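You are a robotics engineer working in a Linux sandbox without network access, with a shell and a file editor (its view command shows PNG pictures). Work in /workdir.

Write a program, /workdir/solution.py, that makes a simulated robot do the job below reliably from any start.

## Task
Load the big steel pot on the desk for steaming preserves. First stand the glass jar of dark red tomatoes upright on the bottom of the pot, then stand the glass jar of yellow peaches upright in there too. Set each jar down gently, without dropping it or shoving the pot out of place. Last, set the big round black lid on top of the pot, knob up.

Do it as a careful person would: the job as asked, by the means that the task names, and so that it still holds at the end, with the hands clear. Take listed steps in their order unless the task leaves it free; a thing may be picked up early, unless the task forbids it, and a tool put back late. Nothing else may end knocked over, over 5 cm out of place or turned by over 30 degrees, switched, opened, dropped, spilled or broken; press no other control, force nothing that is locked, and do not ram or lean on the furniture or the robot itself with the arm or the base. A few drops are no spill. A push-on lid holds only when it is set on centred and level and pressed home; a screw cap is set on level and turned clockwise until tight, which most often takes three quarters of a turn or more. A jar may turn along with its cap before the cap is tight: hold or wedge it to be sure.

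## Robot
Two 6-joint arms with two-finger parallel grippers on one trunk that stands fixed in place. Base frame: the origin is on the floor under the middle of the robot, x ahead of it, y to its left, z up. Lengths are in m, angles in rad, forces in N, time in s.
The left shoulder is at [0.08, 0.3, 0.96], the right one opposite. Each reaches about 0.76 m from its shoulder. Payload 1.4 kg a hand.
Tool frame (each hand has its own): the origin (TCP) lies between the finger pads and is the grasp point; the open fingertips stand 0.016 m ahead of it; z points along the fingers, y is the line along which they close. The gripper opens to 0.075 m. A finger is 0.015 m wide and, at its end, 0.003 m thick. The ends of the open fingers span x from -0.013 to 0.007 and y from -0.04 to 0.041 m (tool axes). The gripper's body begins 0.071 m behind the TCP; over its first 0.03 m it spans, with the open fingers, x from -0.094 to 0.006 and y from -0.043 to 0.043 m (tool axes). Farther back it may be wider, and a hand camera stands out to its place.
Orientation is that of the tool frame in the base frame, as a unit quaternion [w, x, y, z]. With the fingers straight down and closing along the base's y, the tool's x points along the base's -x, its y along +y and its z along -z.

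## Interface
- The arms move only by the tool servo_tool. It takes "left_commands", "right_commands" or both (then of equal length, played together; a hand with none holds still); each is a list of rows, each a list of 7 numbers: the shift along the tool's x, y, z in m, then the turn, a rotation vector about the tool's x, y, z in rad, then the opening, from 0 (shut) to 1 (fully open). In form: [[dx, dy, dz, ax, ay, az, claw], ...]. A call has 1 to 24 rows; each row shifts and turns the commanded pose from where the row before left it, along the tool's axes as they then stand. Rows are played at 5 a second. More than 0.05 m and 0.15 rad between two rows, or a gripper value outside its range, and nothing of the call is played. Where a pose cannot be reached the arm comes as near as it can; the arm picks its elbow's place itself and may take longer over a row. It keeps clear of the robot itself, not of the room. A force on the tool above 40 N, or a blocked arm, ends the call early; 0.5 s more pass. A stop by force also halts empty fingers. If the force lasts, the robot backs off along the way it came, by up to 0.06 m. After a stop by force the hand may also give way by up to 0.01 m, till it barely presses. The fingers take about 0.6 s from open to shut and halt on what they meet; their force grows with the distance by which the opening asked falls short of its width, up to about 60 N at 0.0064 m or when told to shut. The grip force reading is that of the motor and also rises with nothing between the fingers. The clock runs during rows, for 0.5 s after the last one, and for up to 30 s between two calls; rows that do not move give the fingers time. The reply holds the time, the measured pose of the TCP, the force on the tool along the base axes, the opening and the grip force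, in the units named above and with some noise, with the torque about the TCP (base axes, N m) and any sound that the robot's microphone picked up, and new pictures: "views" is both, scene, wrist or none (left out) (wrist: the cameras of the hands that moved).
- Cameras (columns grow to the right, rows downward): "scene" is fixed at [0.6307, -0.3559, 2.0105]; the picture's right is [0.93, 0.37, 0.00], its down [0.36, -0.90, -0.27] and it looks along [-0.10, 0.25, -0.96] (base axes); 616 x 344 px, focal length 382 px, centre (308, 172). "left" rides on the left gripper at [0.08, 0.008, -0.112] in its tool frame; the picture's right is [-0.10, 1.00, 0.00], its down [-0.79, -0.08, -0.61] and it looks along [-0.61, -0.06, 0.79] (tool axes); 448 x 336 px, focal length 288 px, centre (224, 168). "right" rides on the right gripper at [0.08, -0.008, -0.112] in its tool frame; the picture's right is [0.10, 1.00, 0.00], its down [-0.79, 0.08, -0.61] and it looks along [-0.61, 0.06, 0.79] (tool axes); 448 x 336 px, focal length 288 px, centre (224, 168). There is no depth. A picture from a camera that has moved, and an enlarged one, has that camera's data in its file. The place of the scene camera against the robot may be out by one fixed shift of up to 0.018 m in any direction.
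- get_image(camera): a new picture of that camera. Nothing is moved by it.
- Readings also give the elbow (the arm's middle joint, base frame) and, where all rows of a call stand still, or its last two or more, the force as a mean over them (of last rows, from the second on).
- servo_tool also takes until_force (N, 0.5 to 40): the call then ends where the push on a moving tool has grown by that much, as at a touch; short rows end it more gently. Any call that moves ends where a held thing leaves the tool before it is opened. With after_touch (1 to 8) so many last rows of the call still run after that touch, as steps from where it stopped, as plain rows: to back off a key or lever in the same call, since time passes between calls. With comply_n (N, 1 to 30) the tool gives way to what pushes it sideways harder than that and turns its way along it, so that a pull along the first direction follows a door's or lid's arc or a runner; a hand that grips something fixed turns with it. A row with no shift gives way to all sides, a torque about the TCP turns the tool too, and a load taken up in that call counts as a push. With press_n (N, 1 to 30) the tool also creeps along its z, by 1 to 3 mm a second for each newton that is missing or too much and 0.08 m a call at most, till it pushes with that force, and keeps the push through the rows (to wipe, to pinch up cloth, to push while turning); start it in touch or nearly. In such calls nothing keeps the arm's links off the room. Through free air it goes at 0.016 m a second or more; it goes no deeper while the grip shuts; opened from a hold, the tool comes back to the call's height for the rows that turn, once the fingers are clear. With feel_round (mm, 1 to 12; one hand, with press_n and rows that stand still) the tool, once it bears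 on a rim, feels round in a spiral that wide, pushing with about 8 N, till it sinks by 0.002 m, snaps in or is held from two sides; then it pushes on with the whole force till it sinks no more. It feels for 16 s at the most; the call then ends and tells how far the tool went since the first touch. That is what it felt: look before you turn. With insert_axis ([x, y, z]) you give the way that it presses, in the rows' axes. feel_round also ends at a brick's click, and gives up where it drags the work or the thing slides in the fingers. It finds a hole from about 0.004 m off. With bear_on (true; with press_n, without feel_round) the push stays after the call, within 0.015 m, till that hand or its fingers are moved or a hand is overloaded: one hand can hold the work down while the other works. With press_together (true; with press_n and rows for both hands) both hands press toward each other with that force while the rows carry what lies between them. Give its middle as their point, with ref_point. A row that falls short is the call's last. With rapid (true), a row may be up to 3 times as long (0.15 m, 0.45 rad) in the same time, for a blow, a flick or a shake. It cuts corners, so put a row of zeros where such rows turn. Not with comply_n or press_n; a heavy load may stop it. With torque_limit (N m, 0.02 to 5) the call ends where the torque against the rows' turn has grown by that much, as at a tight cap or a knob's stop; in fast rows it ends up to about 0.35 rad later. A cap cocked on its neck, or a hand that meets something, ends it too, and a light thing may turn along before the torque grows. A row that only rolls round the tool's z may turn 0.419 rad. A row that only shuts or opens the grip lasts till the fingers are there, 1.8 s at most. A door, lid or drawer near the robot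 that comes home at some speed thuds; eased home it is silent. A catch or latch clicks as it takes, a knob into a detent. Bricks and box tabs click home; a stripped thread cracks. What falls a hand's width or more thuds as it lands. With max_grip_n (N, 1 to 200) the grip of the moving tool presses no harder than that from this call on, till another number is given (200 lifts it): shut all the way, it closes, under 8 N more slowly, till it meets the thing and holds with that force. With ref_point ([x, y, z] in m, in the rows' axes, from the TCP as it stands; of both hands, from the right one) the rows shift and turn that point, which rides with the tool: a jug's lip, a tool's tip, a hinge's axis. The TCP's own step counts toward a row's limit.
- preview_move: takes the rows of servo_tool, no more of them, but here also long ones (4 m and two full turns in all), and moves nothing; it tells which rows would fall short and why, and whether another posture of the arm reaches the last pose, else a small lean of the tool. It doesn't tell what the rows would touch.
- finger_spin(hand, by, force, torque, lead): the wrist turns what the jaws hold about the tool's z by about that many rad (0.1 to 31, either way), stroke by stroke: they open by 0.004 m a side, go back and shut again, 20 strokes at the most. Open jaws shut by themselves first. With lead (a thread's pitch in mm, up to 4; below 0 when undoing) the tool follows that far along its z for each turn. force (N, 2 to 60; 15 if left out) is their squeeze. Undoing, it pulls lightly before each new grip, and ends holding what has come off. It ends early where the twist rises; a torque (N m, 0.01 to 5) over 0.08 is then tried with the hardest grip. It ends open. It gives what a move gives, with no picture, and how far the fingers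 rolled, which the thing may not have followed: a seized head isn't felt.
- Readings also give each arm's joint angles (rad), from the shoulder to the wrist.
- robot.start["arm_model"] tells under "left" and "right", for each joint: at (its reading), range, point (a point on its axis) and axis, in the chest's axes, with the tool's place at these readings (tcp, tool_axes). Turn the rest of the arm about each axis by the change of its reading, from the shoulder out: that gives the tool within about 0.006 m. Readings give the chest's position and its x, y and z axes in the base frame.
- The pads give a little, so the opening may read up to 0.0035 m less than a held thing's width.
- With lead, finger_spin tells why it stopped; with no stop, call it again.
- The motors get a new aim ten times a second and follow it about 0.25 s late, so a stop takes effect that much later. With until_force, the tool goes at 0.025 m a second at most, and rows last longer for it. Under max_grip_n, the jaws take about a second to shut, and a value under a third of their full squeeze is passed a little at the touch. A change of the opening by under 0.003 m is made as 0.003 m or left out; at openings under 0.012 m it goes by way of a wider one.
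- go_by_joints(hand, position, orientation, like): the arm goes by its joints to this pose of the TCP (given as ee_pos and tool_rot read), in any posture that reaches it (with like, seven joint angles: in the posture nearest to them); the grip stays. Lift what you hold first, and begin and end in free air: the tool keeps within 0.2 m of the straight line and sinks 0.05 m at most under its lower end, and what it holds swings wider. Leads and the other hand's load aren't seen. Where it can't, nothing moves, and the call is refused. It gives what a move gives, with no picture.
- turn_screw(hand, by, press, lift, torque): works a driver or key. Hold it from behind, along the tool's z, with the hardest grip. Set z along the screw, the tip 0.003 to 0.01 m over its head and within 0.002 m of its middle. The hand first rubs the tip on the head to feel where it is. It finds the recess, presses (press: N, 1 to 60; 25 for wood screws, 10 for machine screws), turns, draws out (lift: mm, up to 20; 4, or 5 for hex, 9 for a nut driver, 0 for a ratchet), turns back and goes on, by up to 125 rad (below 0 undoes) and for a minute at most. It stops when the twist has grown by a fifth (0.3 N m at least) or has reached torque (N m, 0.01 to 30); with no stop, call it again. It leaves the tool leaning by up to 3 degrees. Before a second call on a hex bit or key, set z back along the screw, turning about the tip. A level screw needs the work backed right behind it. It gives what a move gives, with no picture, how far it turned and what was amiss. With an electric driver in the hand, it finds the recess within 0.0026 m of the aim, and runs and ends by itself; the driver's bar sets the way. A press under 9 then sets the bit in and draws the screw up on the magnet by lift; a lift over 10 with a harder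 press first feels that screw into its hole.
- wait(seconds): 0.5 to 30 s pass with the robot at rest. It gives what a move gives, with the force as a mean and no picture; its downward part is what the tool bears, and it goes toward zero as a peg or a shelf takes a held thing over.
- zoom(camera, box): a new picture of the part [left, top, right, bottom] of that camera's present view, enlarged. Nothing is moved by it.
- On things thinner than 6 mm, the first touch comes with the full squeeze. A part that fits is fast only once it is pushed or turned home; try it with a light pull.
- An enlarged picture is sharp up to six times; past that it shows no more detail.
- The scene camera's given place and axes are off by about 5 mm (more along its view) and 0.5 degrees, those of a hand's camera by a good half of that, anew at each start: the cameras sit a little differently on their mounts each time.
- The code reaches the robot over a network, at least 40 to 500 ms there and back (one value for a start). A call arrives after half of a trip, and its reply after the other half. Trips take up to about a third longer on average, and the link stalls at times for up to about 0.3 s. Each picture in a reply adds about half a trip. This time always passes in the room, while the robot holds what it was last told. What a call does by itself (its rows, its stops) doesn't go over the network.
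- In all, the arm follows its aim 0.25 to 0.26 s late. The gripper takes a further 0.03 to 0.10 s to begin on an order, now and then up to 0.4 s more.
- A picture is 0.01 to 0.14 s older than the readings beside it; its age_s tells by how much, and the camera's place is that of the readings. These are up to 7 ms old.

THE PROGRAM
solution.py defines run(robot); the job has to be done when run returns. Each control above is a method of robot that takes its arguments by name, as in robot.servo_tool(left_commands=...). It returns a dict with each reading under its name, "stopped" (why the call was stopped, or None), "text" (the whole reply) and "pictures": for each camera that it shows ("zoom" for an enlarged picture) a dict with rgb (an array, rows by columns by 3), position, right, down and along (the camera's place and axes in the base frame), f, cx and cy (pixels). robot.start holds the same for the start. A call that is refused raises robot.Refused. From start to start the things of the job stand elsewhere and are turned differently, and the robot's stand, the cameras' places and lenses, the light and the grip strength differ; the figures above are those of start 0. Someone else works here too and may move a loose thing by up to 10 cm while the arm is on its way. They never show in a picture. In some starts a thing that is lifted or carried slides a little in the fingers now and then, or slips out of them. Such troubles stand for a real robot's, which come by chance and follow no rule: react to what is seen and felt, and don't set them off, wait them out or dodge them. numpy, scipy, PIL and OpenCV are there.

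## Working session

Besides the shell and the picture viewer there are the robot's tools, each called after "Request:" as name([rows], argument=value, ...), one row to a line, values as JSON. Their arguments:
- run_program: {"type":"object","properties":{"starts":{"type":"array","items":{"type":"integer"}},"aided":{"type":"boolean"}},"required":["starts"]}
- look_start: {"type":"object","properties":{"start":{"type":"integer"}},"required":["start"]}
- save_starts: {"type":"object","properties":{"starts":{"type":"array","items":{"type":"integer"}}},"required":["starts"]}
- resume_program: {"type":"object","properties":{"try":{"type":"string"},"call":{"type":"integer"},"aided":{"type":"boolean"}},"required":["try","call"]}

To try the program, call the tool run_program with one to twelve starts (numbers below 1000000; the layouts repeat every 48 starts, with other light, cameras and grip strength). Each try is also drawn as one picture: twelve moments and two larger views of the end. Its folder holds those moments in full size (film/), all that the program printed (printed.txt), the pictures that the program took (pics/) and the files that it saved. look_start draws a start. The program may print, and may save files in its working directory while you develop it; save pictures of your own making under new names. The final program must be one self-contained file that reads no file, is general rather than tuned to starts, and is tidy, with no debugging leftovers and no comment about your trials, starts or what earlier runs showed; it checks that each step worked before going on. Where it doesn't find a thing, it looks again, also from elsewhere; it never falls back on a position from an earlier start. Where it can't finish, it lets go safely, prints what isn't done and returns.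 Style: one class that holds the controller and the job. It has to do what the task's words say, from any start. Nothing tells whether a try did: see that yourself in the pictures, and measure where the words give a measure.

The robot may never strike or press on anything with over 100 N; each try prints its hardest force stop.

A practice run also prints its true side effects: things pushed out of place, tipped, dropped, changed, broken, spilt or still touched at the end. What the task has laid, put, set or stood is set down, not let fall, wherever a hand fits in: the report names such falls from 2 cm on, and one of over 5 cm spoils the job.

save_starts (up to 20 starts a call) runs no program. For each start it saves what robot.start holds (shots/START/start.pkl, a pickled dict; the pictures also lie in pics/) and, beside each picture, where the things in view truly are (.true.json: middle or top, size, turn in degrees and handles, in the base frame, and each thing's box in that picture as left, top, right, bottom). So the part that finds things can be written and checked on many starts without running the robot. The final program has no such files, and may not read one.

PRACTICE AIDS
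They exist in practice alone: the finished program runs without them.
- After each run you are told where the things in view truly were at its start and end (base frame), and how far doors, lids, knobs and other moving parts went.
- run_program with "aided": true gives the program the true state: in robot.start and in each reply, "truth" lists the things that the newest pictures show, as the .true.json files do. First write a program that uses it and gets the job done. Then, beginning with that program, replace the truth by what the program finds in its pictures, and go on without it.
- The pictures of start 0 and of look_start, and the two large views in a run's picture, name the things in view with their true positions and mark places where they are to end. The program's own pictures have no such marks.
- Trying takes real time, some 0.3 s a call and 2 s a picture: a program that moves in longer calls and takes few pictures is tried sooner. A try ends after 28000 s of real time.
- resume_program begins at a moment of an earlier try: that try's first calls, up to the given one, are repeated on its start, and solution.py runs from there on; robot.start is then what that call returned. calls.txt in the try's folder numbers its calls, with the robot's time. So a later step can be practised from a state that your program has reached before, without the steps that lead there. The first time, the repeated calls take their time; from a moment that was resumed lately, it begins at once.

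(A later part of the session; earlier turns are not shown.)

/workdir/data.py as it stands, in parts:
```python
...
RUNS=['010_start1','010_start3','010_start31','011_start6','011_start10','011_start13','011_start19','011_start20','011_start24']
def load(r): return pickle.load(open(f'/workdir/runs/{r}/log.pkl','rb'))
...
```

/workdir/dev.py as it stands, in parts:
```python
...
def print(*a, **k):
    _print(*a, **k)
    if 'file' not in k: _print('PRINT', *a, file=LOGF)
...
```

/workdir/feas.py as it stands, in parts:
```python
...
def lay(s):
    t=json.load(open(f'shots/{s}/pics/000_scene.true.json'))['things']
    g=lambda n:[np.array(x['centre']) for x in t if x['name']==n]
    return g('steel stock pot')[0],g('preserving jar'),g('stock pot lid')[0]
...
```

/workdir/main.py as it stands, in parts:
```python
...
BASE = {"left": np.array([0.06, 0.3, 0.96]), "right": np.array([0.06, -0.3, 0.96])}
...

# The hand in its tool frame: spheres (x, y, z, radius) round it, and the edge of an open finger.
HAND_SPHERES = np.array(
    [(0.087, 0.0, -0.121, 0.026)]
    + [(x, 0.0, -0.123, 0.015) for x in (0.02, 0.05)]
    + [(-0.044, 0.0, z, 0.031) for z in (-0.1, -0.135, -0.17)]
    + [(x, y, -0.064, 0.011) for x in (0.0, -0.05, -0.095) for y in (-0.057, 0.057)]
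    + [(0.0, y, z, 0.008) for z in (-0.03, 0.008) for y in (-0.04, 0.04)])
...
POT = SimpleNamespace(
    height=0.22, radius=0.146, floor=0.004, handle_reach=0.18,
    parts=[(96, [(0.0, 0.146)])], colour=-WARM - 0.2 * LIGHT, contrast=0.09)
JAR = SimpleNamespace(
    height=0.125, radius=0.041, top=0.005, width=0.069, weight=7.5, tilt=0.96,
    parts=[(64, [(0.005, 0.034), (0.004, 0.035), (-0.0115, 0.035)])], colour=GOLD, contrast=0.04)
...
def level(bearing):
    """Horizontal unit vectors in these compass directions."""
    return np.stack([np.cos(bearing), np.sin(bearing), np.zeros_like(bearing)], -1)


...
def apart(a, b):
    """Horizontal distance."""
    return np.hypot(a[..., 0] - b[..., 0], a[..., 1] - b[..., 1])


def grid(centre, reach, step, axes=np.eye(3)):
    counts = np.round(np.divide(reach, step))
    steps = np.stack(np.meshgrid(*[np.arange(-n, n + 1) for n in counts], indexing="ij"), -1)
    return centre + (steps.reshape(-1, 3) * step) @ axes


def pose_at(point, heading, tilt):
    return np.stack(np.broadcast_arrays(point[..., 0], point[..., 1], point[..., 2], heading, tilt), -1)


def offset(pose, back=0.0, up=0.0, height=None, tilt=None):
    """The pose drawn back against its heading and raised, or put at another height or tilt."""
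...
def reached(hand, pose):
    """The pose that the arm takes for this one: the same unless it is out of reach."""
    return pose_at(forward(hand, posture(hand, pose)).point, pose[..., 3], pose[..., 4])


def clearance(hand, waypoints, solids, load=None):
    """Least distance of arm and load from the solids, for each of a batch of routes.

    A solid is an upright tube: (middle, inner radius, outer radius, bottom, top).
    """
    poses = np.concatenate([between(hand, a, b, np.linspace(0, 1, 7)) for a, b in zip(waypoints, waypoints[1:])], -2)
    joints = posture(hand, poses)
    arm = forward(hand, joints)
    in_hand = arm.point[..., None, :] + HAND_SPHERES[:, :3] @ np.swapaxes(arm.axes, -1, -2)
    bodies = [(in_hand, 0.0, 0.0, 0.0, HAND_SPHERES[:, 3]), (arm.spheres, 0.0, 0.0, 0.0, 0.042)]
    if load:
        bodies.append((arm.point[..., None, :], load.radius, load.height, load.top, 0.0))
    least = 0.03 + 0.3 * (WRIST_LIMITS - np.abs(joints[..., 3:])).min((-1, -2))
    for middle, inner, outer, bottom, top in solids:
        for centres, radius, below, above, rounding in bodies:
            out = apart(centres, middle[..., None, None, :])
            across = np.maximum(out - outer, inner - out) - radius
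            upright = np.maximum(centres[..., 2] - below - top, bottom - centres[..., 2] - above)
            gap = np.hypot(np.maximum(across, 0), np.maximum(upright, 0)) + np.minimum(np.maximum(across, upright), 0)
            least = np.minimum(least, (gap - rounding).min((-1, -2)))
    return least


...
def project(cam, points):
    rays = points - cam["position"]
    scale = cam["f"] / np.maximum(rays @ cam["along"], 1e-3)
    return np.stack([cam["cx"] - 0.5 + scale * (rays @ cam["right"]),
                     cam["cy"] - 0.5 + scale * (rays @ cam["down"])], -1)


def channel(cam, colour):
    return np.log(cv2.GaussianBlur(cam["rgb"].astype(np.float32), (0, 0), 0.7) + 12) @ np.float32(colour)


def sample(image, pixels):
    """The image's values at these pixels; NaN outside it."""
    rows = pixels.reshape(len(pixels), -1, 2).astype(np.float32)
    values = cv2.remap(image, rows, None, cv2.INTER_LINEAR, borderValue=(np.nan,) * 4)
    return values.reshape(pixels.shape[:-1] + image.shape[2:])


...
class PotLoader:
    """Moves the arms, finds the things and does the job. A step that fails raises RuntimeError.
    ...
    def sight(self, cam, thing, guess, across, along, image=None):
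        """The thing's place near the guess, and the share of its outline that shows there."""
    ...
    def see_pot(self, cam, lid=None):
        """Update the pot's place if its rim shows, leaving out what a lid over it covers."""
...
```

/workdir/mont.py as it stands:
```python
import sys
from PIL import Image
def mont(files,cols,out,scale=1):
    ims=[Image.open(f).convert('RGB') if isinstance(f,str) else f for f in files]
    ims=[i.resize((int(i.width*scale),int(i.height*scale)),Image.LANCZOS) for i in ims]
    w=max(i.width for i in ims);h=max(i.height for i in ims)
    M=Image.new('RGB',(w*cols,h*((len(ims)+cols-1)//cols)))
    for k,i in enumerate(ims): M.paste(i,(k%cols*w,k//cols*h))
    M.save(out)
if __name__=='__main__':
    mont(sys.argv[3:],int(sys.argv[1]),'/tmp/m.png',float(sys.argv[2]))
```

```bash
cd /workdir && sed -n 300,562p main.py
```

```text
        self.robot = robot
        self.reading = robot.start
        self.aim = {hand: self.pose(hand) for hand in BASE}
        self.command = {hand: self.joints(hand) for hand in BASE}
        self.opening = {hand: 1.0 for hand in BASE}
        self.shift = {hand: np.zeros(3) for hand in BASE}
        self.mount = {hand: (0.5, np.zeros(3)) for hand in BASE}
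        self.way_out = {hand: [] for hand in BASE}
        self.held = None
        self.pot = None
        self.lid = None
        self.jars = []
        self.loaded = []

    # ------------------------------------------------------------ the job

    def run(self):
        steps = [("the jar of tomatoes is not in the pot", lambda: self.load_jar("tomatoes")),
                 ("the jar of peaches is not in the pot", lambda: self.load_jar("peaches")),
                 ("the lid is not on the pot", self.cover_pot)]
        while steps and self.persist(steps[0][1]):
            steps.pop(0)
        if steps:
            self.persist(self.clear_hands)
        print("Not done: " + "; ".join(text for text, _ in steps) + "." if steps else "Done.")

    def persist(self, step, tries=6):
        """Do a step with both hands free and parked, starting afresh whenever it fails."""
        for _ in range(tries):
            try:
                self.clear_hands()
                step()
                return True
            except (RuntimeError, self.robot.Refused) as trouble:
                print(f"Trouble: {trouble}.")
        return False

    def clear_hands(self):
        if self.held:
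            self.put_back()
        for hand in BASE:
            self.park(hand)

    def load_jar(self, contents):
        hand = "right"
        self.look_for("the pot", self.see_pot)
        point = self.find_jar(hand, contents)
        self.take(hand, JAR, point)
        spot = self.carry_over_pot(hand)
        self.set_down(hand, spot)
        place = self.pose(hand)[:3]
        self.loaded.append(place - self.shift[hand] - self.pot)
        self.move(hand, offset(self.aim[hand], up=0.035), pace=0.012)
        point, support = self.sight(self.hand_view(hand), JAR, place, 0.015, 0.015)
        if support < 0.25:
            print(f"The jar of {contents} is in the pot, but cannot be seen to stand upright.")
        self.park(hand)

    def find_jar(self, hand, contents):
        """Bring the hand before the jar with these contents. Returns its grasp point as the arm reads it."""
        others = []
        while True:
            self.look_for(f"the jar of {contents}", lambda cam: self.see_jars(cam, others))
            jar = min((jar for jar in self.jars if all(apart(jar, other) > 0.04 for other in others)),
                      key=lambda jar: apart(jar, BASE[hand]))
            cam, point = self.approach(hand, JAR, jar)
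            if self.contents(cam, point) == contents:
                return point
            others.append(jar)
            self.park(hand)

    def carry_over_pot(self, hand):
        """Carry the jar to a free spot over the pot's bottom. Returns the pose in which it will stand."""
        for _ in range(4):
            self.pot_moved()
            spot = self.plan_spot(hand)
            self.move(hand, offset(spot, height=self.aim[hand][2]), pace=0.022)
            if not self.pot_moved():
                return spot
        raise RuntimeError("the pot does not stay in its place")

    def cover_pot(self):
        for _ in range(5):
            self.look_for("the lid", self.see_lid)
            if self.lid_on_pot():
                self.pot_moved(self.lid)
                if apart(self.lid, self.pot) < LID_TOLERANCE:
                    return
            else:
                self.look_for("the pot", self.see_pot)
            hand, stopover = self.plan_lid()
            _, point = self.approach(hand, LID, self.lid)
            self.take(hand, LID, point, high=stopover is None and not self.lid_on_pot())
            if stopover is None:
                self.set_lid_on_pot(hand)
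            else:
                spot = self.lid_pose(hand, stopover)
                self.move(hand, offset(spot, up=0.04), pace=0.02)
                self.set_down(hand, spot)
            self.leave(hand, self.aim[hand])
            self.park(hand)
        raise RuntimeError("the lid does not come to lie in the middle of the pot")

    def set_lid_on_pot(self, hand):
        """Set the held lid on the rim, as near to the pot's middle as this arm reaches."""
        if not self.lid_on_pot():
            self.pot_moved()
        for _ in range(4):
            middle = self.pot + LID.height * UP
            spot = self.lid_pose(hand, middle)
            if apart(spot, middle + self.shift[hand]) > 0.115:
                raise RuntimeError("the pot is out of this arm's reach")
            self.move(hand, offset(spot, up=0.035), pace=0.022)
            seen = self.closer_look(LID, self.pose(hand)[:3] - self.shift[hand] - 0.006 * UP)
            if seen is None:
                break
            error = (self.pose(hand)[:3] - self.shift[hand] - seen) * [1, 1, 0]
            self.shift[hand] += error
            if not self.pot_moved(seen) and np.linalg.norm(error) < 0.003:
                break
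        self.set_down(hand, self.lid_pose(hand, self.pot + LID.height * UP))

    def lid_on_pot(self):
        return self.lid is not None and self.lid[2] > RIM

    # ------------------------------------------------------------ planning

    def solids(self, hand, without=None):
        """The things as upright tubes, as this arm reads them."""
        things = [(self.pot, POT.radius - 0.004, POT.radius, DESK, RIM),
                  (self.pot, POT.radius, POT.handle_reach, RIM - 0.05, RIM - 0.02)]
        jars = self.jars + [self.pot + place for place in self.loaded]
        things += [(jar, -1, JAR.radius - 0.004, DESK, jar[2] + JAR.top) for jar in jars]
        if self.lid is not None:
            things.append((self.lid, -1, LID.radius, self.lid[2] - LID.height, self.lid[2] + LID.top))
        shift = self.shift[hand]
        return [(middle + shift, inner, outer, bottom + shift[2], top + shift[2])
                for middle, inner, outer, bottom, top in things if middle is not without]

    def way_in(self, grasp):
        """Poses from the travel height down to a grasp: over, far look and near look."""
        far = offset(grasp, back=0.08, up=0.05, tilt=LOOK_TILT)
        return [offset(far, height=np.maximum(far[..., 2], TRAVEL)), far, offset(grasp, back=0.032, up=0.01)]

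    def plan_grasp(self, hand, thing, place):
        """The grasp pose with most room for the hand. Returns it with that room, or -1 if out of reach."""
        point = place + self.shift[hand]
        turns = np.linspace(-1.3, 1.3, 53)
        grasps = pose_at(point, bearing_of(point - BASE[hand]) + turns, thing.tilt)
        room = clearance(hand, self.way_in(grasps) + [grasps], self.solids(hand, without=place))
        room[apart(reached(hand, offset(grasps, back=-0.006)), offset(grasps, back=-0.006)) > 0.001] = -1
        best = np.argmax(np.minimum(room, 0.045) - 0.012 * np.abs(turns))
        return grasps[best], room[best]

    def plan_lift(self, hand, thing, grasp, place, height):
        """Poses that lift a thing to this height, drifting away from whatever it might brush."""
        drifts = grid(np.zeros(3), [0.05, 0.05, 0], 0.0125)
        aside = offset(pose_at(grasp[:3] + drifts, grasp[3], grasp[4]), up=0.04)
        route = [np.broadcast_to(offset(grasp, up=0.02), aside.shape), aside, offset(aside, height=height)]
        room = clearance(hand, route[1:], self.solids(hand, without=place), thing)
        best = np.argmax(np.minimum(room, 0.035) - 0.2 * np.linalg.norm(drifts, axis=1))
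        return [poses[best] for poses in route]

    def plan_spot(self, hand):
        """Where and how to stand the held jar in the pot, leaving room for the other beside it."""
        middle = self.pot + self.shift[hand]
        bearing = bearing_of(middle - BASE[hand])
        centre, reach = ([0.02, 0, 0], [0.06, 0.07, 1.1]) if self.loaded else ([0.02, 0.054, 0], [0.06, 0, 1.1])
        out, aside, turn = grid(np.array(centre), reach, [0.01, 0.01, 0.1]).T
        points = middle + (POT.floor + JAR.height - POT.height) * UP + np.outer(out, level(bearing))
        sideways = np.outer(aside, level(bearing + np.pi / 2))
        spots = pose_at(points + sideways, bearing + turn, JAR.tilt)
        solids = self.solids(hand)
        if not self.loaded:
            solids.append((points - sideways, -1, JAR.radius - 0.004, DESK, points[0, 2] + JAR.top))
        midway = offset(spots, height=middle[2] + 0.03)
        room = clearance(hand, [offset(spots, height=self.aim[hand][2]), midway, spots], solids, JAR)
        room[apart(reached(hand, spots), spots) > 0.001] = -1
        best = np.argmax(np.minimum(room, 0.035) - 0.004 * np.abs(turn))
        if room[best] < 0.008:
            raise RuntimeError("there is no room for the hand in the pot")
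        return spots[best]

    def lid_pose(self, hand, place):
        """The pose that holds the knob at this place, or as near to it as the arm reaches."""
        point = place + self.shift[hand]
        return reached(hand, pose_at(point, bearing_of(point - BASE[hand]), LID.tilt))

    def plan_lid(self):
        """The hand to move the lid next, and a stopover on the desk if neither can take it to the pot.

        A hand that does not reach the pot's middle may leave the lid on the rim for the other.
        """
        middle = self.pot + LID.height * UP
        short = {hand: apart(self.lid_pose(hand, middle), middle + self.shift[hand]) for hand in BASE}
        able = [hand for hand in BASE if self.plan_grasp(hand, LID, self.lid)[1] > 0.01]
        if not able:
            raise RuntimeError("neither hand can get at the lid")
        hand = min(able, key=short.get)
        other = min(BASE, key=short.get)
        if hand == other or short[hand] < 0.085 or self.lid_on_pot():
            return hand, None
        way = (self.pot - self.lid) * [1, 1, 0]
        places = grid(self.lid + way / 4, [0.25, 0.25, 0], 0.01)
        nearest = self.lid + np.clip((places - self.lid) @ way / (way @ way), 0, 1)[:, None] * way
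        places = places[(apart(places, nearest) < 0.1) & (apart(places, self.pot) > 0.36)]
        place = places[np.maximum(apart(places, BASE[other]), apart(places, BASE[hand])).argmin()]
        usable = all(apart(self.lid_pose(arm, place), place + self.shift[arm]) < 0.001 for arm in BASE)
        return hand, place if usable and apart(place, self.lid) > 0.02 else None

    # ------------------------------------------------------------ handling

    def approach(self, hand, thing, place):
        """Bring the hand before a thing and look at it. Returns the view and its grasp point."""
        grasp, room = self.plan_grasp(hand, thing, place)
        if room < 0.005:
            raise RuntimeError("there is no free way to the thing")
        over, far, _ = self.way_in(grasp)
        self.move(hand, over)
        if self.layout_changed(place):
            raise RuntimeError("something has been moved")
        self.way_out[hand] = [over]
        self.move(hand, far)
        cam = self.hand_view(hand)
        point, support = self.sight(cam, thing, grasp[:3], 0.04, 0.04)
        if support < 0.42:
            raise RuntimeError("the thing is not where it was seen")
        self.target = place
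        return cam, point

    def take(self, hand, thing, point, high=True):
        """Close in on a thing that the hand is looking at, grip it and lift it."""
        heading = self.aim[hand][3]
        self.way_out[hand].insert(0, self.aim[hand])
        for _ in range(3):
            near = self.way_in(pose_at(point, heading, thing.tilt))[2]
            self.move(hand, near, pace=0.015)
            point, support = self.sight(self.hand_view(hand), thing, point, 0.007, 0.0005)
            if support < 0.3:
                raise RuntimeError("the thing is no longer before the hand")
            if abs((point - self.pose(hand)[:3]) @ level(heading + np.pi / 2)) < 0.002:
                break
        grasp = offset(pose_at(point, heading, thing.tilt), back=0.002)
        self.way_out[hand].insert(0, near)
        self.move(hand, grasp, pace=0.008)
        if np.linalg.norm(self.pose(hand)[:3] - grasp[:3]) > 0.003:
            self.move(hand, grasp)
        self.grip(hand, 0.0)
        if abs(self.reading[f"{hand}_gripper_width"] - thing.width) > 0.005:
            raise RuntimeError("the fingers did not close on the thing")
        self.shift[hand] = point - self.target
        top = RIM + self.shift[hand][2] + thing.height + 0.04 if high else grasp[2] + 0.04
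        route = self.plan_lift(hand, thing, grasp, self.target, top)
        self.held = SimpleNamespace(hand=hand, thing=thing, weight=0.0, grasp=grasp, route=route)
        self.jars = [jar for jar in self.jars if jar is not self.target]
        self.move(hand, offset(grasp, up=0.004), weight=thing.weight)
        self.move(hand, *route[:2], pace=0.012)
        self.weigh(hand)
        self.way_out[hand] = []
        self.move(hand, route[2], pace=0.022)

    def weigh(self, hand):
        """Read the load from how far the wrist has given way."""
```

```bash
cd /workdir && python3 feas.py | head -24; ls runs; cat e3.py | head -120
```

```text
0.44 1 cl 0.038 dx 0.036 az 55 tilt 62 d 0.350
0.44 -1 cl 0.049 dx 0.006 az -97 tilt -20 d 0.437
0.48 1 cl 0.038 dx 0.036 az 57 tilt 63 d 0.392
0.48 -1 cl 0.049 dx 0.005 az -97 tilt -19 d 0.476
0.52 1 cl 0.038 dx 0.036 az 55 tilt 49 d 0.462
0.52 -1 cl 0.048 dx 0.011 az -105 tilt -20 d 0.502
0.56 1 cl 0.038 dx 0.036 az 57 tilt 63 d 0.470
0.56 -1 cl 0.043 dx 0.018 az -117 tilt -31 d 0.503
0.58 1 cl 0.038 dx 0.036 az 56 tilt 62 d 0.486
0.58 -1 cl 0.031 dx 0.006 az -117 tilt -33 d 0.506
0.6 1 cl 0.038 dx 0.036 az 54 tilt 62 d 0.502
0.6 -1 cl 0.018 dx -0.007 az -118 tilt -35 d 0.508
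0.62 1 cl 0.037 dx 0.037 az 44 tilt 59 d 0.505
0.62 -1 cl -0.001 dx -0.088 az -104 tilt -17 d 0.506
0.63 1 cl 0.036 dx 0.039 az 35 tilt 58 d 0.505
0.63 -1 cl 0.001 dx -0.086 az 113 tilt -35 d 0.512
0.64 1 cl 0.031 dx 0.042 az 25 tilt 57 d 0.506
0.64 -1 cl 0.000 dx -0.086 az 115 tilt -33 d 0.512
0.66 1 cl 0.019 dx 0.030 az 24 tilt 58 d 0.508
0.66 -1 cl -0.002 dx -0.089 az 122 tilt -30 d 0.512
[0.441 0.448 0.462 0.468 0.477 0.479 0.484 0.487 0.489 0.498 0.505 0.506
 0.507 0.512 0.517 0.519 0.527 0.532 0.532 0.535 0.537 0.546 0.549 0.549
 0.555 0.557 0.561 0.568 0.569 0.57  0.571 0.571 0.572 0.574 0.575 0.578
 0.585 0.586 0.588 0.59  0.59  0.604 0.609 0.61  0.619 0.62  0.632 0.64 ]
004_start24
005_start2
008_start2
009_start2
010_start1
010_start10
010_start19
010_start24
010_start3
010_start31
010_start32
010_start6
011_start10
011_start13
011_start19
011_start20
011_start24
011_start6
def run(robot):
    import sys; sys.stdout=open('log.txt','w',buffering=1)
    d=Dev2(robot)
    try: job(d)
    finally: d.save()
def job(d):
    rad=np.radians; U=np.array([0,0,1.])
    d.log.append(('start',d.r.start))
    C=np.array(d.things('steel stock pot')[0]['centre']); K=np.array(d.things('stock pot lid')[0]['handles'][0])
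    Js=[np.array(t['centre'])+[0,0,0.06] for t in d.things('preserving jar')]
    def A(az): return np.array([np.cos(az),np.sin(az),0])
    def azi(h,p): return np.arctan2(*(p-BASE[h])[1::-1])
    for h,pa in(('left',0.15),('right',-0.9)):
        p,R=d.pose(h); a0=azi(h,p); G=grip_R(a0,0)
        d.mv(h,[(p+0.1*U,G),(BASE[h]+0.33*A(a0)+0.1*U,grip_R(a0,rad(30))),(BASE[h]+0.33*A(pa)+0.1*U,grip_R(pa,rad(30)))],step=0.04,turn=0.12)
    d.look('scene','scene'); d.zm(C+0.11*U,0.19,'zpot'); d.zm(K-0.05*U,0.19,'zlid')
    for J in Js: d.zm(J,0.08,'zjar')
    h='right'
    a0=azi(h,(Js[0]+Js[1])/2); d.mv(h,[(BASE[h]+0.36*A(a0)+0.1*U,grip_R(a0,rad(25)))],step=0.04,turn=0.12); d.look(h,'survey')
    for k,J in enumerate(Js):
        az=azi(h,J); a=A(az); G=grip_R(az,rad(55))
        d.mv(h,[(J-0.08*a+0.12*U,grip_R(az,rad(45))),(J-0.08*a+0.05*U,grip_R(az,rad(45)))]); d.look(h,f'jar{k}far')
        d.mv(h,[(J-0.035*a+(0.016 if k==0 else 0.045)*U,G)]); d.look(h,f'jar{k}near')
        d.mv(h,[(J-0.05*a+0.12*U,G)])
    az=azi(h,C); a=A(az); P=BASE[h]+min(0.5,np.linalg.norm((C-BASE[h])[:2])-0.1)*a; P[2]=1.06
    p,R=d.pose(h); p[2]=1.06
    d.mv(h,[(p,R),(P,grip_R(az,rad(40)))]); d.look(h,'pot')
    d.mv(h,[(BASE[h]+0.36*A(0)+0.1*U,grip_R(0,rad(35)))],step=0.04,turn=0.12)
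    h='left'; az=azi(h,K); a=A(az); G=grip_R(az,rad(57)); d.look(h,'lidsurvey')
    d.mv(h,[(K-0.08*a+0.14*U,grip_R(az,rad(40))),(K-0.08*a+0.05*U,grip_R(az,rad(45)))]); d.look(h,'lidfar')
    d.mv(h,[(K-0.045*a+0.016*U,G)]); d.look(h,'lidnear')
    d.mv(h,[(K-0.01*a+0.006*U,G)]); d.look(h,'lidat')
    o=d.r.zoom(camera=h,box=[160,80,290,200]); d.log.append(('zknob',{**d.o,**o}))
    d.mv(h,[(K-0.05*a+0.1*U,G)])
```

```bash
cd /workdir && cat > jo.py <<'E'
import main as M, numpy as np, sys
from scipy.optimize import differential_evolution
np.set_printoptions(suppress=True,precision=3,linewidth=200)
M.HAND_SPHERES[0]=(0.087,-0.009,-0.121,0.02); M.HAND_SPHERES[1:3,1]=-0.009; M.HAND_SPHERES[1:3,3]=0.01
def rooms(rc,x,tilt=None):
    c=np.array([0.06+rc,-0.3,M.RIM]); sol=[(c,0.142,0.146,M.DESK,M.RIM)]
    t=x[6] if tilt is None else tilt+0*x[6]
    a=M.pose_at(np.stack([c[0]+x[0],c[1]+x[1],0.884+0*x[0]],-1),x[2],t); b=M.pose_at(np.stack([c[0]+x[3],c[1]+x[4],0.884+0*x[0]],-1),x[5],t)
    out=[]
    for s,so in((a,sol),(b,sol+[(a[:,:3],-1,0.039,M.DESK,0.889)])):
        r=M.clearance('right',[M.offset(s,height=1.14),M.offset(s,height=1.0),s],so,M.JAR)
        r=r-3*M.apart(M.reached('right',s),s); out.append(r)
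    return np.array(out)
for rc in(0.44,0.5,0.56,0.6,0.62,0.64,0.655):
  for sg in (1,-1):
    b=[(-0.1,0.1),(0,0.1) if sg>0 else (-0.1,0),(-1.4,1.4),(-0.1,0.1),(-0.1,0.1),(-1.4,1.4),(0.7,1.3)]
    o=differential_evolution(lambda x:-rooms(rc,x).min(0),b,vectorized=True,updating='deferred',popsize=25,seed=0,polish=False,maxiter=250,tol=1e-3)
    x=o.x; print(rc,sg,'room %.0f'%(-o.fun*1e3),'first',(x[:2]*1e3).round(),np.degrees(x[2]).round(),'second',(x[3:5]*1e3).round(),np.degrees(x[5]).round(),'tilt %.2f'%x[6],flush=True)
E
time python3 jo.py
```

```text
0.44 1 room 31 first [17. 68.] 57.0 second [ 17. -68.] -57.0 tilt 0.93
0.44 -1 room 29 first [ 24. -67.] -54.0 second [12. 66.] 56.0 tilt 0.91
0.5 1 room 31 first [12. 69.] 57.0 second [ 14. -69.] -57.0 tilt 0.97
0.5 -1 room 29 first [ 22. -68.] -54.0 second [15. 67.] 54.0 tilt 0.92
0.56 1 room 29 first [ 7. 71.] 52.0 second [ 21. -69.] -53.0 tilt 1.03
0.56 -1 room 28 first [ 18. -70.] -49.0 second [18. 70.] 49.0 tilt 0.98
0.6 1 room 26 first [26. 70.] 39.0 second [ 27. -70.] -39.0 tilt 1.01
0.6 -1 room 26 first [ 24. -71.] -41.0 second [20. 72.] 41.0 tilt 1.03
0.62 1 room 25 first [29. 70.] 36.0 second [ 30. -70.] -35.0 tilt 1.04
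0.62 -1 room 25 first [ 66. -37.] -15.0 second [26. 69.] 33.0 tilt 1.02
0.64 1 room 20 first [34. 73.] 38.0 second [ 53. -61.] -27.0 tilt 1.10
0.64 -1 room 20 first [ 62. -52.] -20.0 second [35. 73.] 37.0 tilt 1.10
0.655 1 room 13 first [48. 74.] 27.0 second [ 68. -29.] -10.0 tilt 1.12
0.655 -1 room 13 first [ 69. -17.] -7.0 second [35. 80.] 35.0 tilt 1.12
real	0m39.677s
user	0m35.331s
sys	0m4.519s
```

```bash
cd /workdir && python3 - <<'E'
import re
s=open('main.py').read()
def rep(a,b,n=1):
    global s
    assert s.count(a)>=1,a
    s=s.replace(a,b)
rep('''# The hand in its tool frame: spheres (x, y, z, radius) round it, and the edge of an open finger.
HAND_SPHERES = np.array(
    [(0.087, 0.0, -0.121, 0.026)]
    + [(x, 0.0, -0.123, 0.015) for x in (0.02, 0.05)]''','''# The left hand in its tool frame: spheres (x, y, z, radius) round it, and the edge of an open finger.
HAND_SPHERES = np.array(
    [(0.087, 0.009, -0.121, 0.02)]
    + [(x, 0.009, -0.123, 0.011) for x in (0.0, 0.02, 0.04, 0.06)]''')
rep('''    in_hand = arm.point[..., None, :] + HAND_SPHERES[:, :3] @ np.swapaxes(arm.axes, -1, -2)''','''    mirror = [1, np.sign(BASE[hand][1]), 1]
    in_hand = arm.point[..., None, :] + HAND_SPHERES[:, :3] * mirror @ np.swapaxes(arm.axes, -1, -2)''')
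rep('weight=7.5, tilt=0.96','weight=7.5, tilt=1.02')
rep('''        centre, reach = ([0.02, 0, 0], [0.06, 0.07, 1.1]) if self.loaded else ([0.02, 0.054, 0], [0.06, 0, 1.1])
        out, aside, turn = grid(np.array(centre), reach, [0.01, 0.01, 0.1]).T''','''        side = -1 if self.loaded else 1
        out, aside, turn = grid(np.array([0.02, 0.066 * side, 0.6 * side]), [0.036, 0.018, 0.6], [0.004, 0.003, 0.06]).T''')
rep('''        room[apart(reached(hand, spots), spots) > 0.001] = -1
        best = np.argmax(np.minimum(room, 0.035) - 0.004 * np.abs(turn))
        if room[best] < 0.008:''','''        room[apart(reached(hand, spots), spots) > 0.001] = -1
        best = np.argmax(room - 0.004 * np.abs(turn))
        if room[best] < 0.003:''')
open('main.py','w').write(s)
E
time python3 tp.py
```

```text
0 g   0 79 lift  0 81 spot  48  57  14 room 24 | g  37 40 lift 13 32 spot  48 -57 -17 room 23 | left None short 16 0.6s
1 g   0 107 lift  0 108 spot  12  72  48 room 27 | g  32 46 lift  0 39 spot  20 -69 -48 room 28 | left None short 0 0.6s
2 g   0 47 lift  0 38 spot  12  72  48 room 27 | g  20 46 lift  0 50 spot  20 -69 -48 room 28 | left None short 46 0.5s
3 g   0 103 lift  0 90 spot  32  72  28 room 19 | g   0 101 lift  0 104 spot  56 -48 -17 room 13 | left None short 76 0.5s
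4 g  37 45 lift  0 34 spot  12  72  52 room 28 | g  37 25 lift 13 31 spot  12 -69 -58 room 31 | left None short 0 0.6s
5 g   0 83 lift  0 83 spot  28  69  34 room 26 | g  43 16 lift 40 24 spot  28 -69 -38 room 26 | left [0.504 0.171 0.814] short 86 0.6s
6 g   0 101 lift  0 101 spot  12  72  52 room 28 | g  29 45 lift  0 49 spot  12 -69 -58 room 31 | left None short 4 0.6s
7 g   0 72 lift  0 66 spot  48  57  14 room 24 | g  34 45 lift  0 43 spot  44 -63 -24 room 23 | right None short 0 0.6s
8 g   9 45 lift  0 49 spot  12  72  52 room 28 | g   0 101 lift  0 125 spot  12 -69 -58 room 31 | left None short 0 0.6s
9 g   0 60 lift  0 56 spot  20  75  28 room 12 | g   0 94 lift  0 97 spot  56 -48 -17 room  6 | left [0.543 0.207 0.814] short 102 0.6s
10 g   0 137 lift  0 127 spot  12  72  48 room 27 | g   0 75 lift  0 81 spot  20 -69 -48 room 28 | left None short 44 0.5s
11 g  11 45 lift  0 49 spot  12  72  52 room 28 | g   0 92 lift  0 110 spot  12 -69 -58 room 31 | left None short 0 0.6s
12 g   0 93 lift  0 95 spot  12  72  48 room 27 | g   0 101 lift  0 125 spot  20 -69 -48 room 28 | left [0.497 0.154 0.814] short 91 0.6s
13 g   0 58 lift  0 61 spot  12  72  52 room 28 | g   0 128 lift  0 152 spot  12 -69 -58 room 31 | right None short 0 0.6s
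14 g   0 68 lift  0 58 spot  12  72  52 room 28 | g  11 44 lift  0 48 spot  28 -66 -52 room 29 | left None short 0 0.6s
15 g   0 73 lift  0 67 spot  12  72  48 room 27 | g   0 56 lift  0 57 spot  20 -69 -48 room 28 | right None short 0 0.6s
16 g   6 47 lift  0 50 spot  12  72  52 room 28 | g  34 38 lift  0 42 spot  28 -66 -52 room 29 | right None short 0 0.6s
17 g   0 69 lift  0 74 spot  12  72  52 room 28 | g  40 21 lift 13 27 spot  12 -69 -58 room 31 | left None short 0 0.6s
18 g   0 103 lift  0 104 spot  16  72  45 room 27 | g  40 25 lift 18 31 spot  24 -69 -45 room 27 | left [0.498 0.152 0.814] short 93 0.6s
19 g   0 64 lift  0 65 spot  12  72  52 room 28 | g  43 31 lift  0 36 spot  12 -69 -58 room 31 | left None short 0 0.6s
20 g   0 114 lift  0 108 spot  28  69  34 room 26 | g  32 47 lift  0 44 spot  28 -69 -38 room 26 | right None short 0 0.6s
21 g   0 119 lift  0 120 spot  16  72  45 room 27 | g  37 33 lift 13 35 spot  24 -69 -48 room 28 | left [0.518 0.139 0.814] short 107 0.6s
22 g   0 69 lift  0 72 spot  28  69  34 room 26 | g   0 47 lift  0 51 spot  28 -69 -38 room 26 | left None short 38 0.6s
23 g  43 38 lift 13 39 spot  12  72  52 room 28 | g  14 47 lift  0 52 spot  12 -69 -58 room 31 | left None short 58 0.5s
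24 g   0 83 lift  0 83 spot  12  72  52 room 28 | g   0 129 lift  0 162 spot  12 -69 -58 room 31 | left None short 0 0.6s
25 g   0 78 lift  0 67 spot  12  72  48 room 27 | g  23 45 lift  0 49 spot  20 -69 -48 room 28 | left None short 2 0.6s
26 g  43 45 lift  0 40 spot  12  72  52 room 28 | g  46  9 lift 28 18 spot  12 -69 -58 room 31 | left None short 0 0.6s
27 g   0 81 lift  0 85 spot  28  69  34 room 26 | g   0 107 lift  0 137 spot  28 -69 -38 room 26 | left None short 65 0.6s
28 g   0 117 lift  0 118 spot  12  72  52 room 28 | g  17 46 lift  0 47 spot  16 -69 -55 room 30 | left None short 40 0.6s
29 g  40 29 lift 13 34 spot  12  72  52 room 28 | g   0 103 lift  0 135 spot  12 -69 -58 room 31 | left None short 0 0.6s
30 g   0 60 lift  0 63 spot  12  72  52 room 28 | g  43 25 lift 13 30 spot  12 -69 -58 room 31 | right None short 0 0.6s
31 g   0 99 lift  0 97 spot  12  72  52 room 28 | g   9 47 lift  0 49 spot  12 -69 -58 room 31 | right None short 0 0.6s
32 g   0 63 lift  0 65 spot  12  72  52 room 28 | g  -3 -13 lift 71 -24 spot  12 -69 -58 room 31 | left None short 51 0.6s
33 g   0 52 lift  0 53 spot  12  72  48 room 27 | g   0 169 lift  0 182 spot  28 -66 -52 room 29 | left None short 0 0.6s
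34 g   0 60 lift  0 63 spot  16  72  45 room 27 | g  34 38 lift  0 42 spot  24 -69 -48 room 28 | left None short 56 0.6s
35 g   0 55 lift  0 54 spot  12  72  52 room 28 | g   0 58 lift  0 84 spot  12 -69 -58 room 31 | left None short 14 0.5s
36 g  14 46 lift  0 45 spot   8  72  52 room 28 | g  14 46 lift  0 46 spot  24 -66 -52 room 29 | left None short 47 0.5s
37 g   0 81 lift  0 63 spot  12  72  52 room 28 | g   0 80 lift  0 92 spot  16 -69 -55 room 30 | left None short 19 0.5s
38 g   0 70 lift  0 79 spot  12  72  52 room 28 | g  37 29 lift  0 34 spot  12 -69 -58 room 31 | left None short 0 0.5s
39 g   0 115 lift  0 110 spot  28  69  34 room 26 | g   9 45 lift  0 49 spot  28 -69 -38 room 26 | left None short 0 0.5s
40 g   0 91 lift  0 60 spot  28  69  34 room 26 | g   0 86 lift  0 86 spot  20 -72 -45 room 26 | left None short 25 0.5s
41 g   0 82 lift  0 83 spot  12  72  52 room 28 | g   0 55 lift  0 60 spot  12 -69 -58 room 31 | left None short 17 0.5s
42 g  32 45 lift  0 33 spot  12  72  52 room 28 | g  34 43 lift  0 47 spot  16 -69 -55 room 30 | right None short 0 0.5s
43 g   0 116 lift  0 103 spot  12  72  52 room 28 | g   0 124 lift  0 146 spot  12 -69 -58 room 31 | left None short 0 0.5s
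44 g  26 46 lift  0 38 spot  28  69  34 room 26 | g  11 45 lift  0 45 spot  28 -69 -38 room 25 | left [0.525 0.167 0.814] short 108 0.5s
45 g   0 60 lift  0 60 spot  12  72  52 room 28 | g  32 47 lift  0 49 spot  12 -69 -58 room 31 | left None short 29 0.5s
46 g   0 118 lift  0 119 spot  12  72  52 room 28 | g  37 22 lift 13 28 spot  16 -69 -55 room 29 | left None short 39 0.5s
47 g   0 58 lift 13 31 spot  28  69  34 room 26 | g   0 64 lift  0 64 spot  28 -69 -38 room 26 | left None short 68 0.5s
real	0m27.367s
user	0m26.003s
sys	0m1.523s
```

```bash
cd /workdir && python3 - <<'E'
from feas import lay
import numpy as np
np.set_printoptions(suppress=True,precision=3)
for s in (32,26,5,17,46,9,3):
    c,j,l=lay(s); B=np.array([.06,-.3])
    f=lambda p:(round(float(np.hypot(*(p[:2]-B))),3),round(float(np.degrees(np.arctan2(*(p[:2]-B)[::-1])))))
    print(s,'pot',c[:2],f(c),'jars',[(x[:2],f(x),round(float(np.hypot(*(x-c)[:2])),3)) for x in j],'lid',l[:2])
E
python3 mont.py 2 1 shots/32/pics/000_scene.png shots/26/pics/000_scene.png shots/5/pics/000_scene.png shots/9/pics/000_scene.png
```

```text
32 pot [ 0.523 -0.234] (0.468, 8) jars [(array([ 0.423, -0.541]), (0.436, -34), 0.323), (array([ 0.585, -0.45 ]), (0.546, -16), 0.225)] lid [0.627 0.178]
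26 pot [ 0.496 -0.148] (0.462, 19) jars [(array([ 0.509, -0.481]), (0.484, -22), 0.333), (array([ 0.563, -0.376]), (0.509, -9), 0.238)] lid [0.547 0.287]
5 pot [ 0.633 -0.17 ] (0.588, 13) jars [(array([ 0.568, -0.535]), (0.56, -25), 0.371), (array([ 0.68, -0.41]), (0.63, -10), 0.245)] lid [0.594 0.258]
17 pot [ 0.519 -0.138] (0.487, 19) jars [(array([ 0.505, -0.472]), (0.477, -21), 0.334), (array([ 0.627, -0.376]), (0.572, -8), 0.261)] lid [0.551 0.25 ]
46 pot [ 0.588 -0.151] (0.549, 16) jars [(array([ 0.456, -0.541]), (0.464, -31), 0.412), (array([ 0.601, -0.398]), (0.55, -10), 0.247)] lid [0.582 0.283]
9 pot [ 0.679 -0.136] (0.64, 15) jars [(array([ 0.536, -0.528]), (0.528, -26), 0.417), (array([ 0.664, -0.49 ]), (0.633, -17), 0.354)] lid [0.631 0.255]
3 pot [ 0.664 -0.113] (0.632, 17) jars [(array([ 0.489, -0.485]), (0.467, -23), 0.411), (array([ 0.657, -0.475]), (0.622, -16), 0.362)] lid [0.649 0.259]
```

View /tmp/m.png

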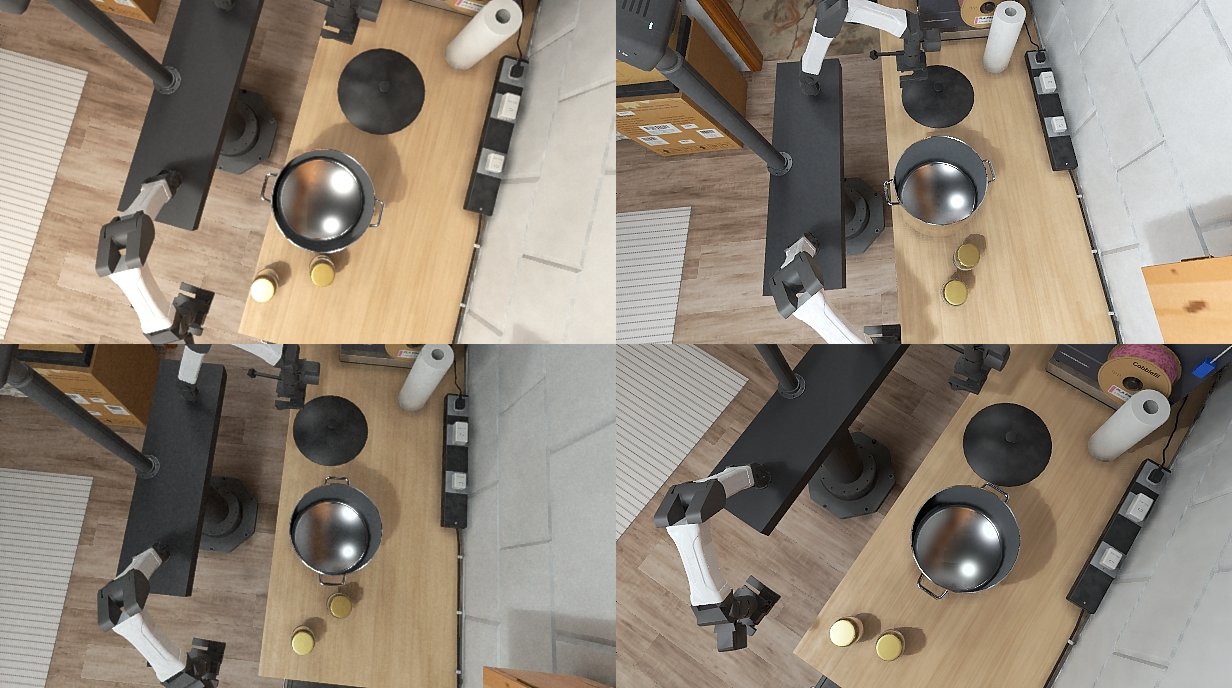

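```bash
cd /workdir && cat data.py; python3 - <<'E'
import json
for s in (32,26,5):
    t=json.load(open(f'shots/{s}/pics/000_scene.true.json'))['things']
    print([x for x in t if x['name']=='steel stock pot'])
E
python3 - <<'E'
import sys; sys.path.insert(0,'/workdir')
from data import *
from mont import mont
import cv2, numpy as np
ims=[]
for r in RUNS:
    log=load(r)
    for k,o in log:
        if k=='zpot': ims.append(o['pictures']['zoom']['rgb']); 
print(len(ims),ims[0].shape)
ims=[cv2.resize(i,(400,400)) for i in ims]
while len(ims)%3: ims.append(ims[0]*0)
cv2.imwrite('/tmp/m.png',np.vstack([np.hstack(ims[i:i+3]) for i in range(0,len(ims),3)])[...,::-1])
E
```

```text
import pickle, numpy as np
RUNS=['010_start1','010_start3','010_start31','011_start6','011_start10','011_start13','011_start19','011_start20','011_start24']
def load(r): return pickle.load(open(f'/workdir/runs/{r}/log.pkl','rb'))
def cam(o): return list(o['pictures'].values())[0]
def things(o,n): return [t for t in o['truth'] if t['name']==n]
[{'name': 'steel stock pot', 'centre': [0.523, -0.234, 0.865], 'size': [0.292, 0.36, 0.22], 'yaw': 92.0, 'tilt': 0, 'foot_top_z': [0.755, 0.975], 'box': [260, 148, 385, 253]}]
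[{'name': 'steel stock pot', 'centre': [0.496, -0.148, 0.865], 'size': [0.292, 0.36, 0.22], 'yaw': -83.0, 'tilt': 0, 'foot_top_z': [0.755, 0.975], 'box': [267, 136, 380, 237]}]
[{'name': 'steel stock pot', 'centre': [0.633, -0.17, 0.865], 'size': [0.292, 0.36, 0.22], 'yaw': 2.0, 'tilt': 0, 'foot_top_z': [0.755, 0.975], 'box': [289, 132, 383, 243]}]
9 (344, 616, 3)
```

View /tmp/m.png

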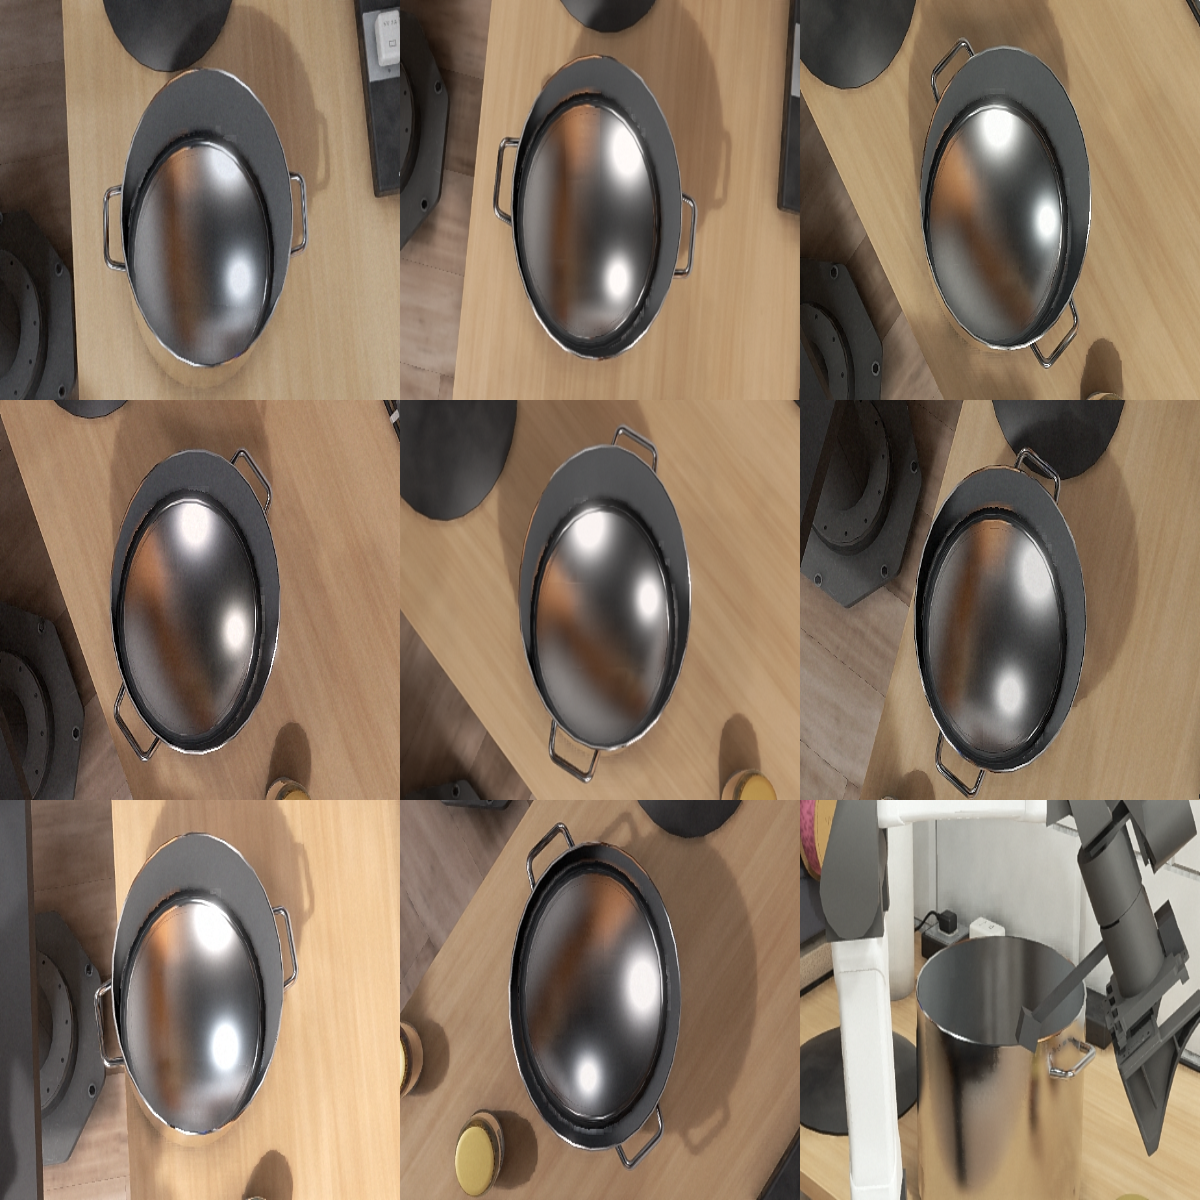

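```bash
cd /workdir && cat > th.py <<'E'
import main as M, numpy as np, pickle, json, os
np.set_printoptions(suppress=True,precision=3,linewidth=200)
def handles(cam,pot,z=-0.035,r=0.176):
    image=M.channel(cam,M.POT.colour)
    b=np.linspace(0,2*np.pi,120,endpoint=False)
    bars=pot+z*M.UP+np.linspace(-0.04,0.04,13)[:,None,None]*M.level(b+np.pi/2)
    inner,bar,outer=(M.sample(image,M.project(cam,bars+reach*M.level(b))) for reach in (r-0.011,r,r+0.011))
    sc=np.nan_to_num(np.minimum(2*bar-inner-outer,0.3)).mean(0).reshape(2,-1).sum(0)
    k=sc.argmax(); far=np.abs((np.arange(60)-k+30)%60-30)>7
    return b[k],sc[k],sc[far].max()
D=[]
for s in sorted(map(int,os.listdir('shots'))):
    st=pickle.load(open(f'shots/{s}/start.pkl','rb'))
    class R: start=st
    p=M.PotLoader(R); p.closer_look=lambda t,pl,cam=dict(st['pictures']['scene'],fixed=True):p.sight(cam,t,pl,0.01,0.001)[0]
    cam=dict(st['pictures']['scene'],fixed=True)
    if not p.see_pot(cam): print(s,'no pot'); continue
    t=[x for x in json.load(open(f'shots/{s}/pics/000_scene.true.json'))['things'] if x['name']=='steel stock pot'][0]
    D.append((s,cam,p.pot,t['yaw']))
for z in(-0.025,-0.035,-0.045):
  for r in(0.172,0.175,0.178):
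    o=np.array([(lambda h:((np.degrees(h[0])-y)%180-90,h[1],h[2]))(handles(c,p,z,r)) for s,c,p,y in D])
    print(z,r,'bad',[D[i][0] for i in np.where(abs(o[:,0])>8)[0]],'score',np.percentile(o[:,1],[0,5,50]),'second',np.percentile(o[:,2],[50,95,100]),'err',np.percentile(abs(o[:,0]),[50,95]))
E
python3 th.py
```

```text
24 no pot
-0.025 0.172 bad [14, 21, 61, 62] score [0.077 0.118 0.393] second [0.047 0.234 0.256] err [2. 6.]
-0.025 0.175 bad [1, 11, 17, 21, 29, 35, 52, 59, 61, 62, 63, 67, 77, 80, 82] score [0.012 0.069 0.305] second [0.031 0.2   0.314] err [ 3.  73.4]
-0.025 0.178 bad [0, 1, 3, 6, 9, 11, 17, 23, 25, 28, 29, 30, 35, 36, 37, 39, 42, 43, 46, 47, 48, 49, 50, 52, 56, 58, 59, 61, 62, 65, 66, 67, 68, 69, 70, 71, 72, 74, 77, 80, 82, 86, 89, 91, 93, 116, 120, 264] score [0.004 0.011 0.098] second [0.02  0.168 0.243] err [ 6.  84.1]
-0.035 0.172 bad [] score [0.02  0.159 0.385] second [0.042 0.196 0.295] err [1. 6.]
-0.035 0.175 bad [11, 17, 21, 61, 67] score [0.004 0.101 0.36 ] second [0.039 0.22  0.273] err [2.  6.3]
-0.035 0.178 bad [1, 11, 14, 17, 27, 28, 29, 35, 43, 46, 48, 56, 59, 61, 62, 67, 74, 77, 80, 82, 93, 120, 264] score [0.004 0.035 0.218] second [0.021 0.22  0.255] err [ 3. 84.]
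-0.045 0.172 bad [15, 21, 38, 61, 72, 78, 85, 87, 92, 120, 168, 264] score [-0.059  0.009  0.275] second [0.033 0.131 0.202] err [ 3. 64.]
-0.045 0.175 bad [15, 61, 120, 264] score [-0.033  0.047  0.36 ] second [0.029 0.177 0.273] err [1. 6.]
-0.045 0.178 bad [11, 14, 17, 27, 35, 43, 46, 59, 61, 62, 67, 77, 82, 120, 216, 264] score [-0.021  0.033  0.278] second [0.02  0.202 0.276] err [ 2.  76.2]
```

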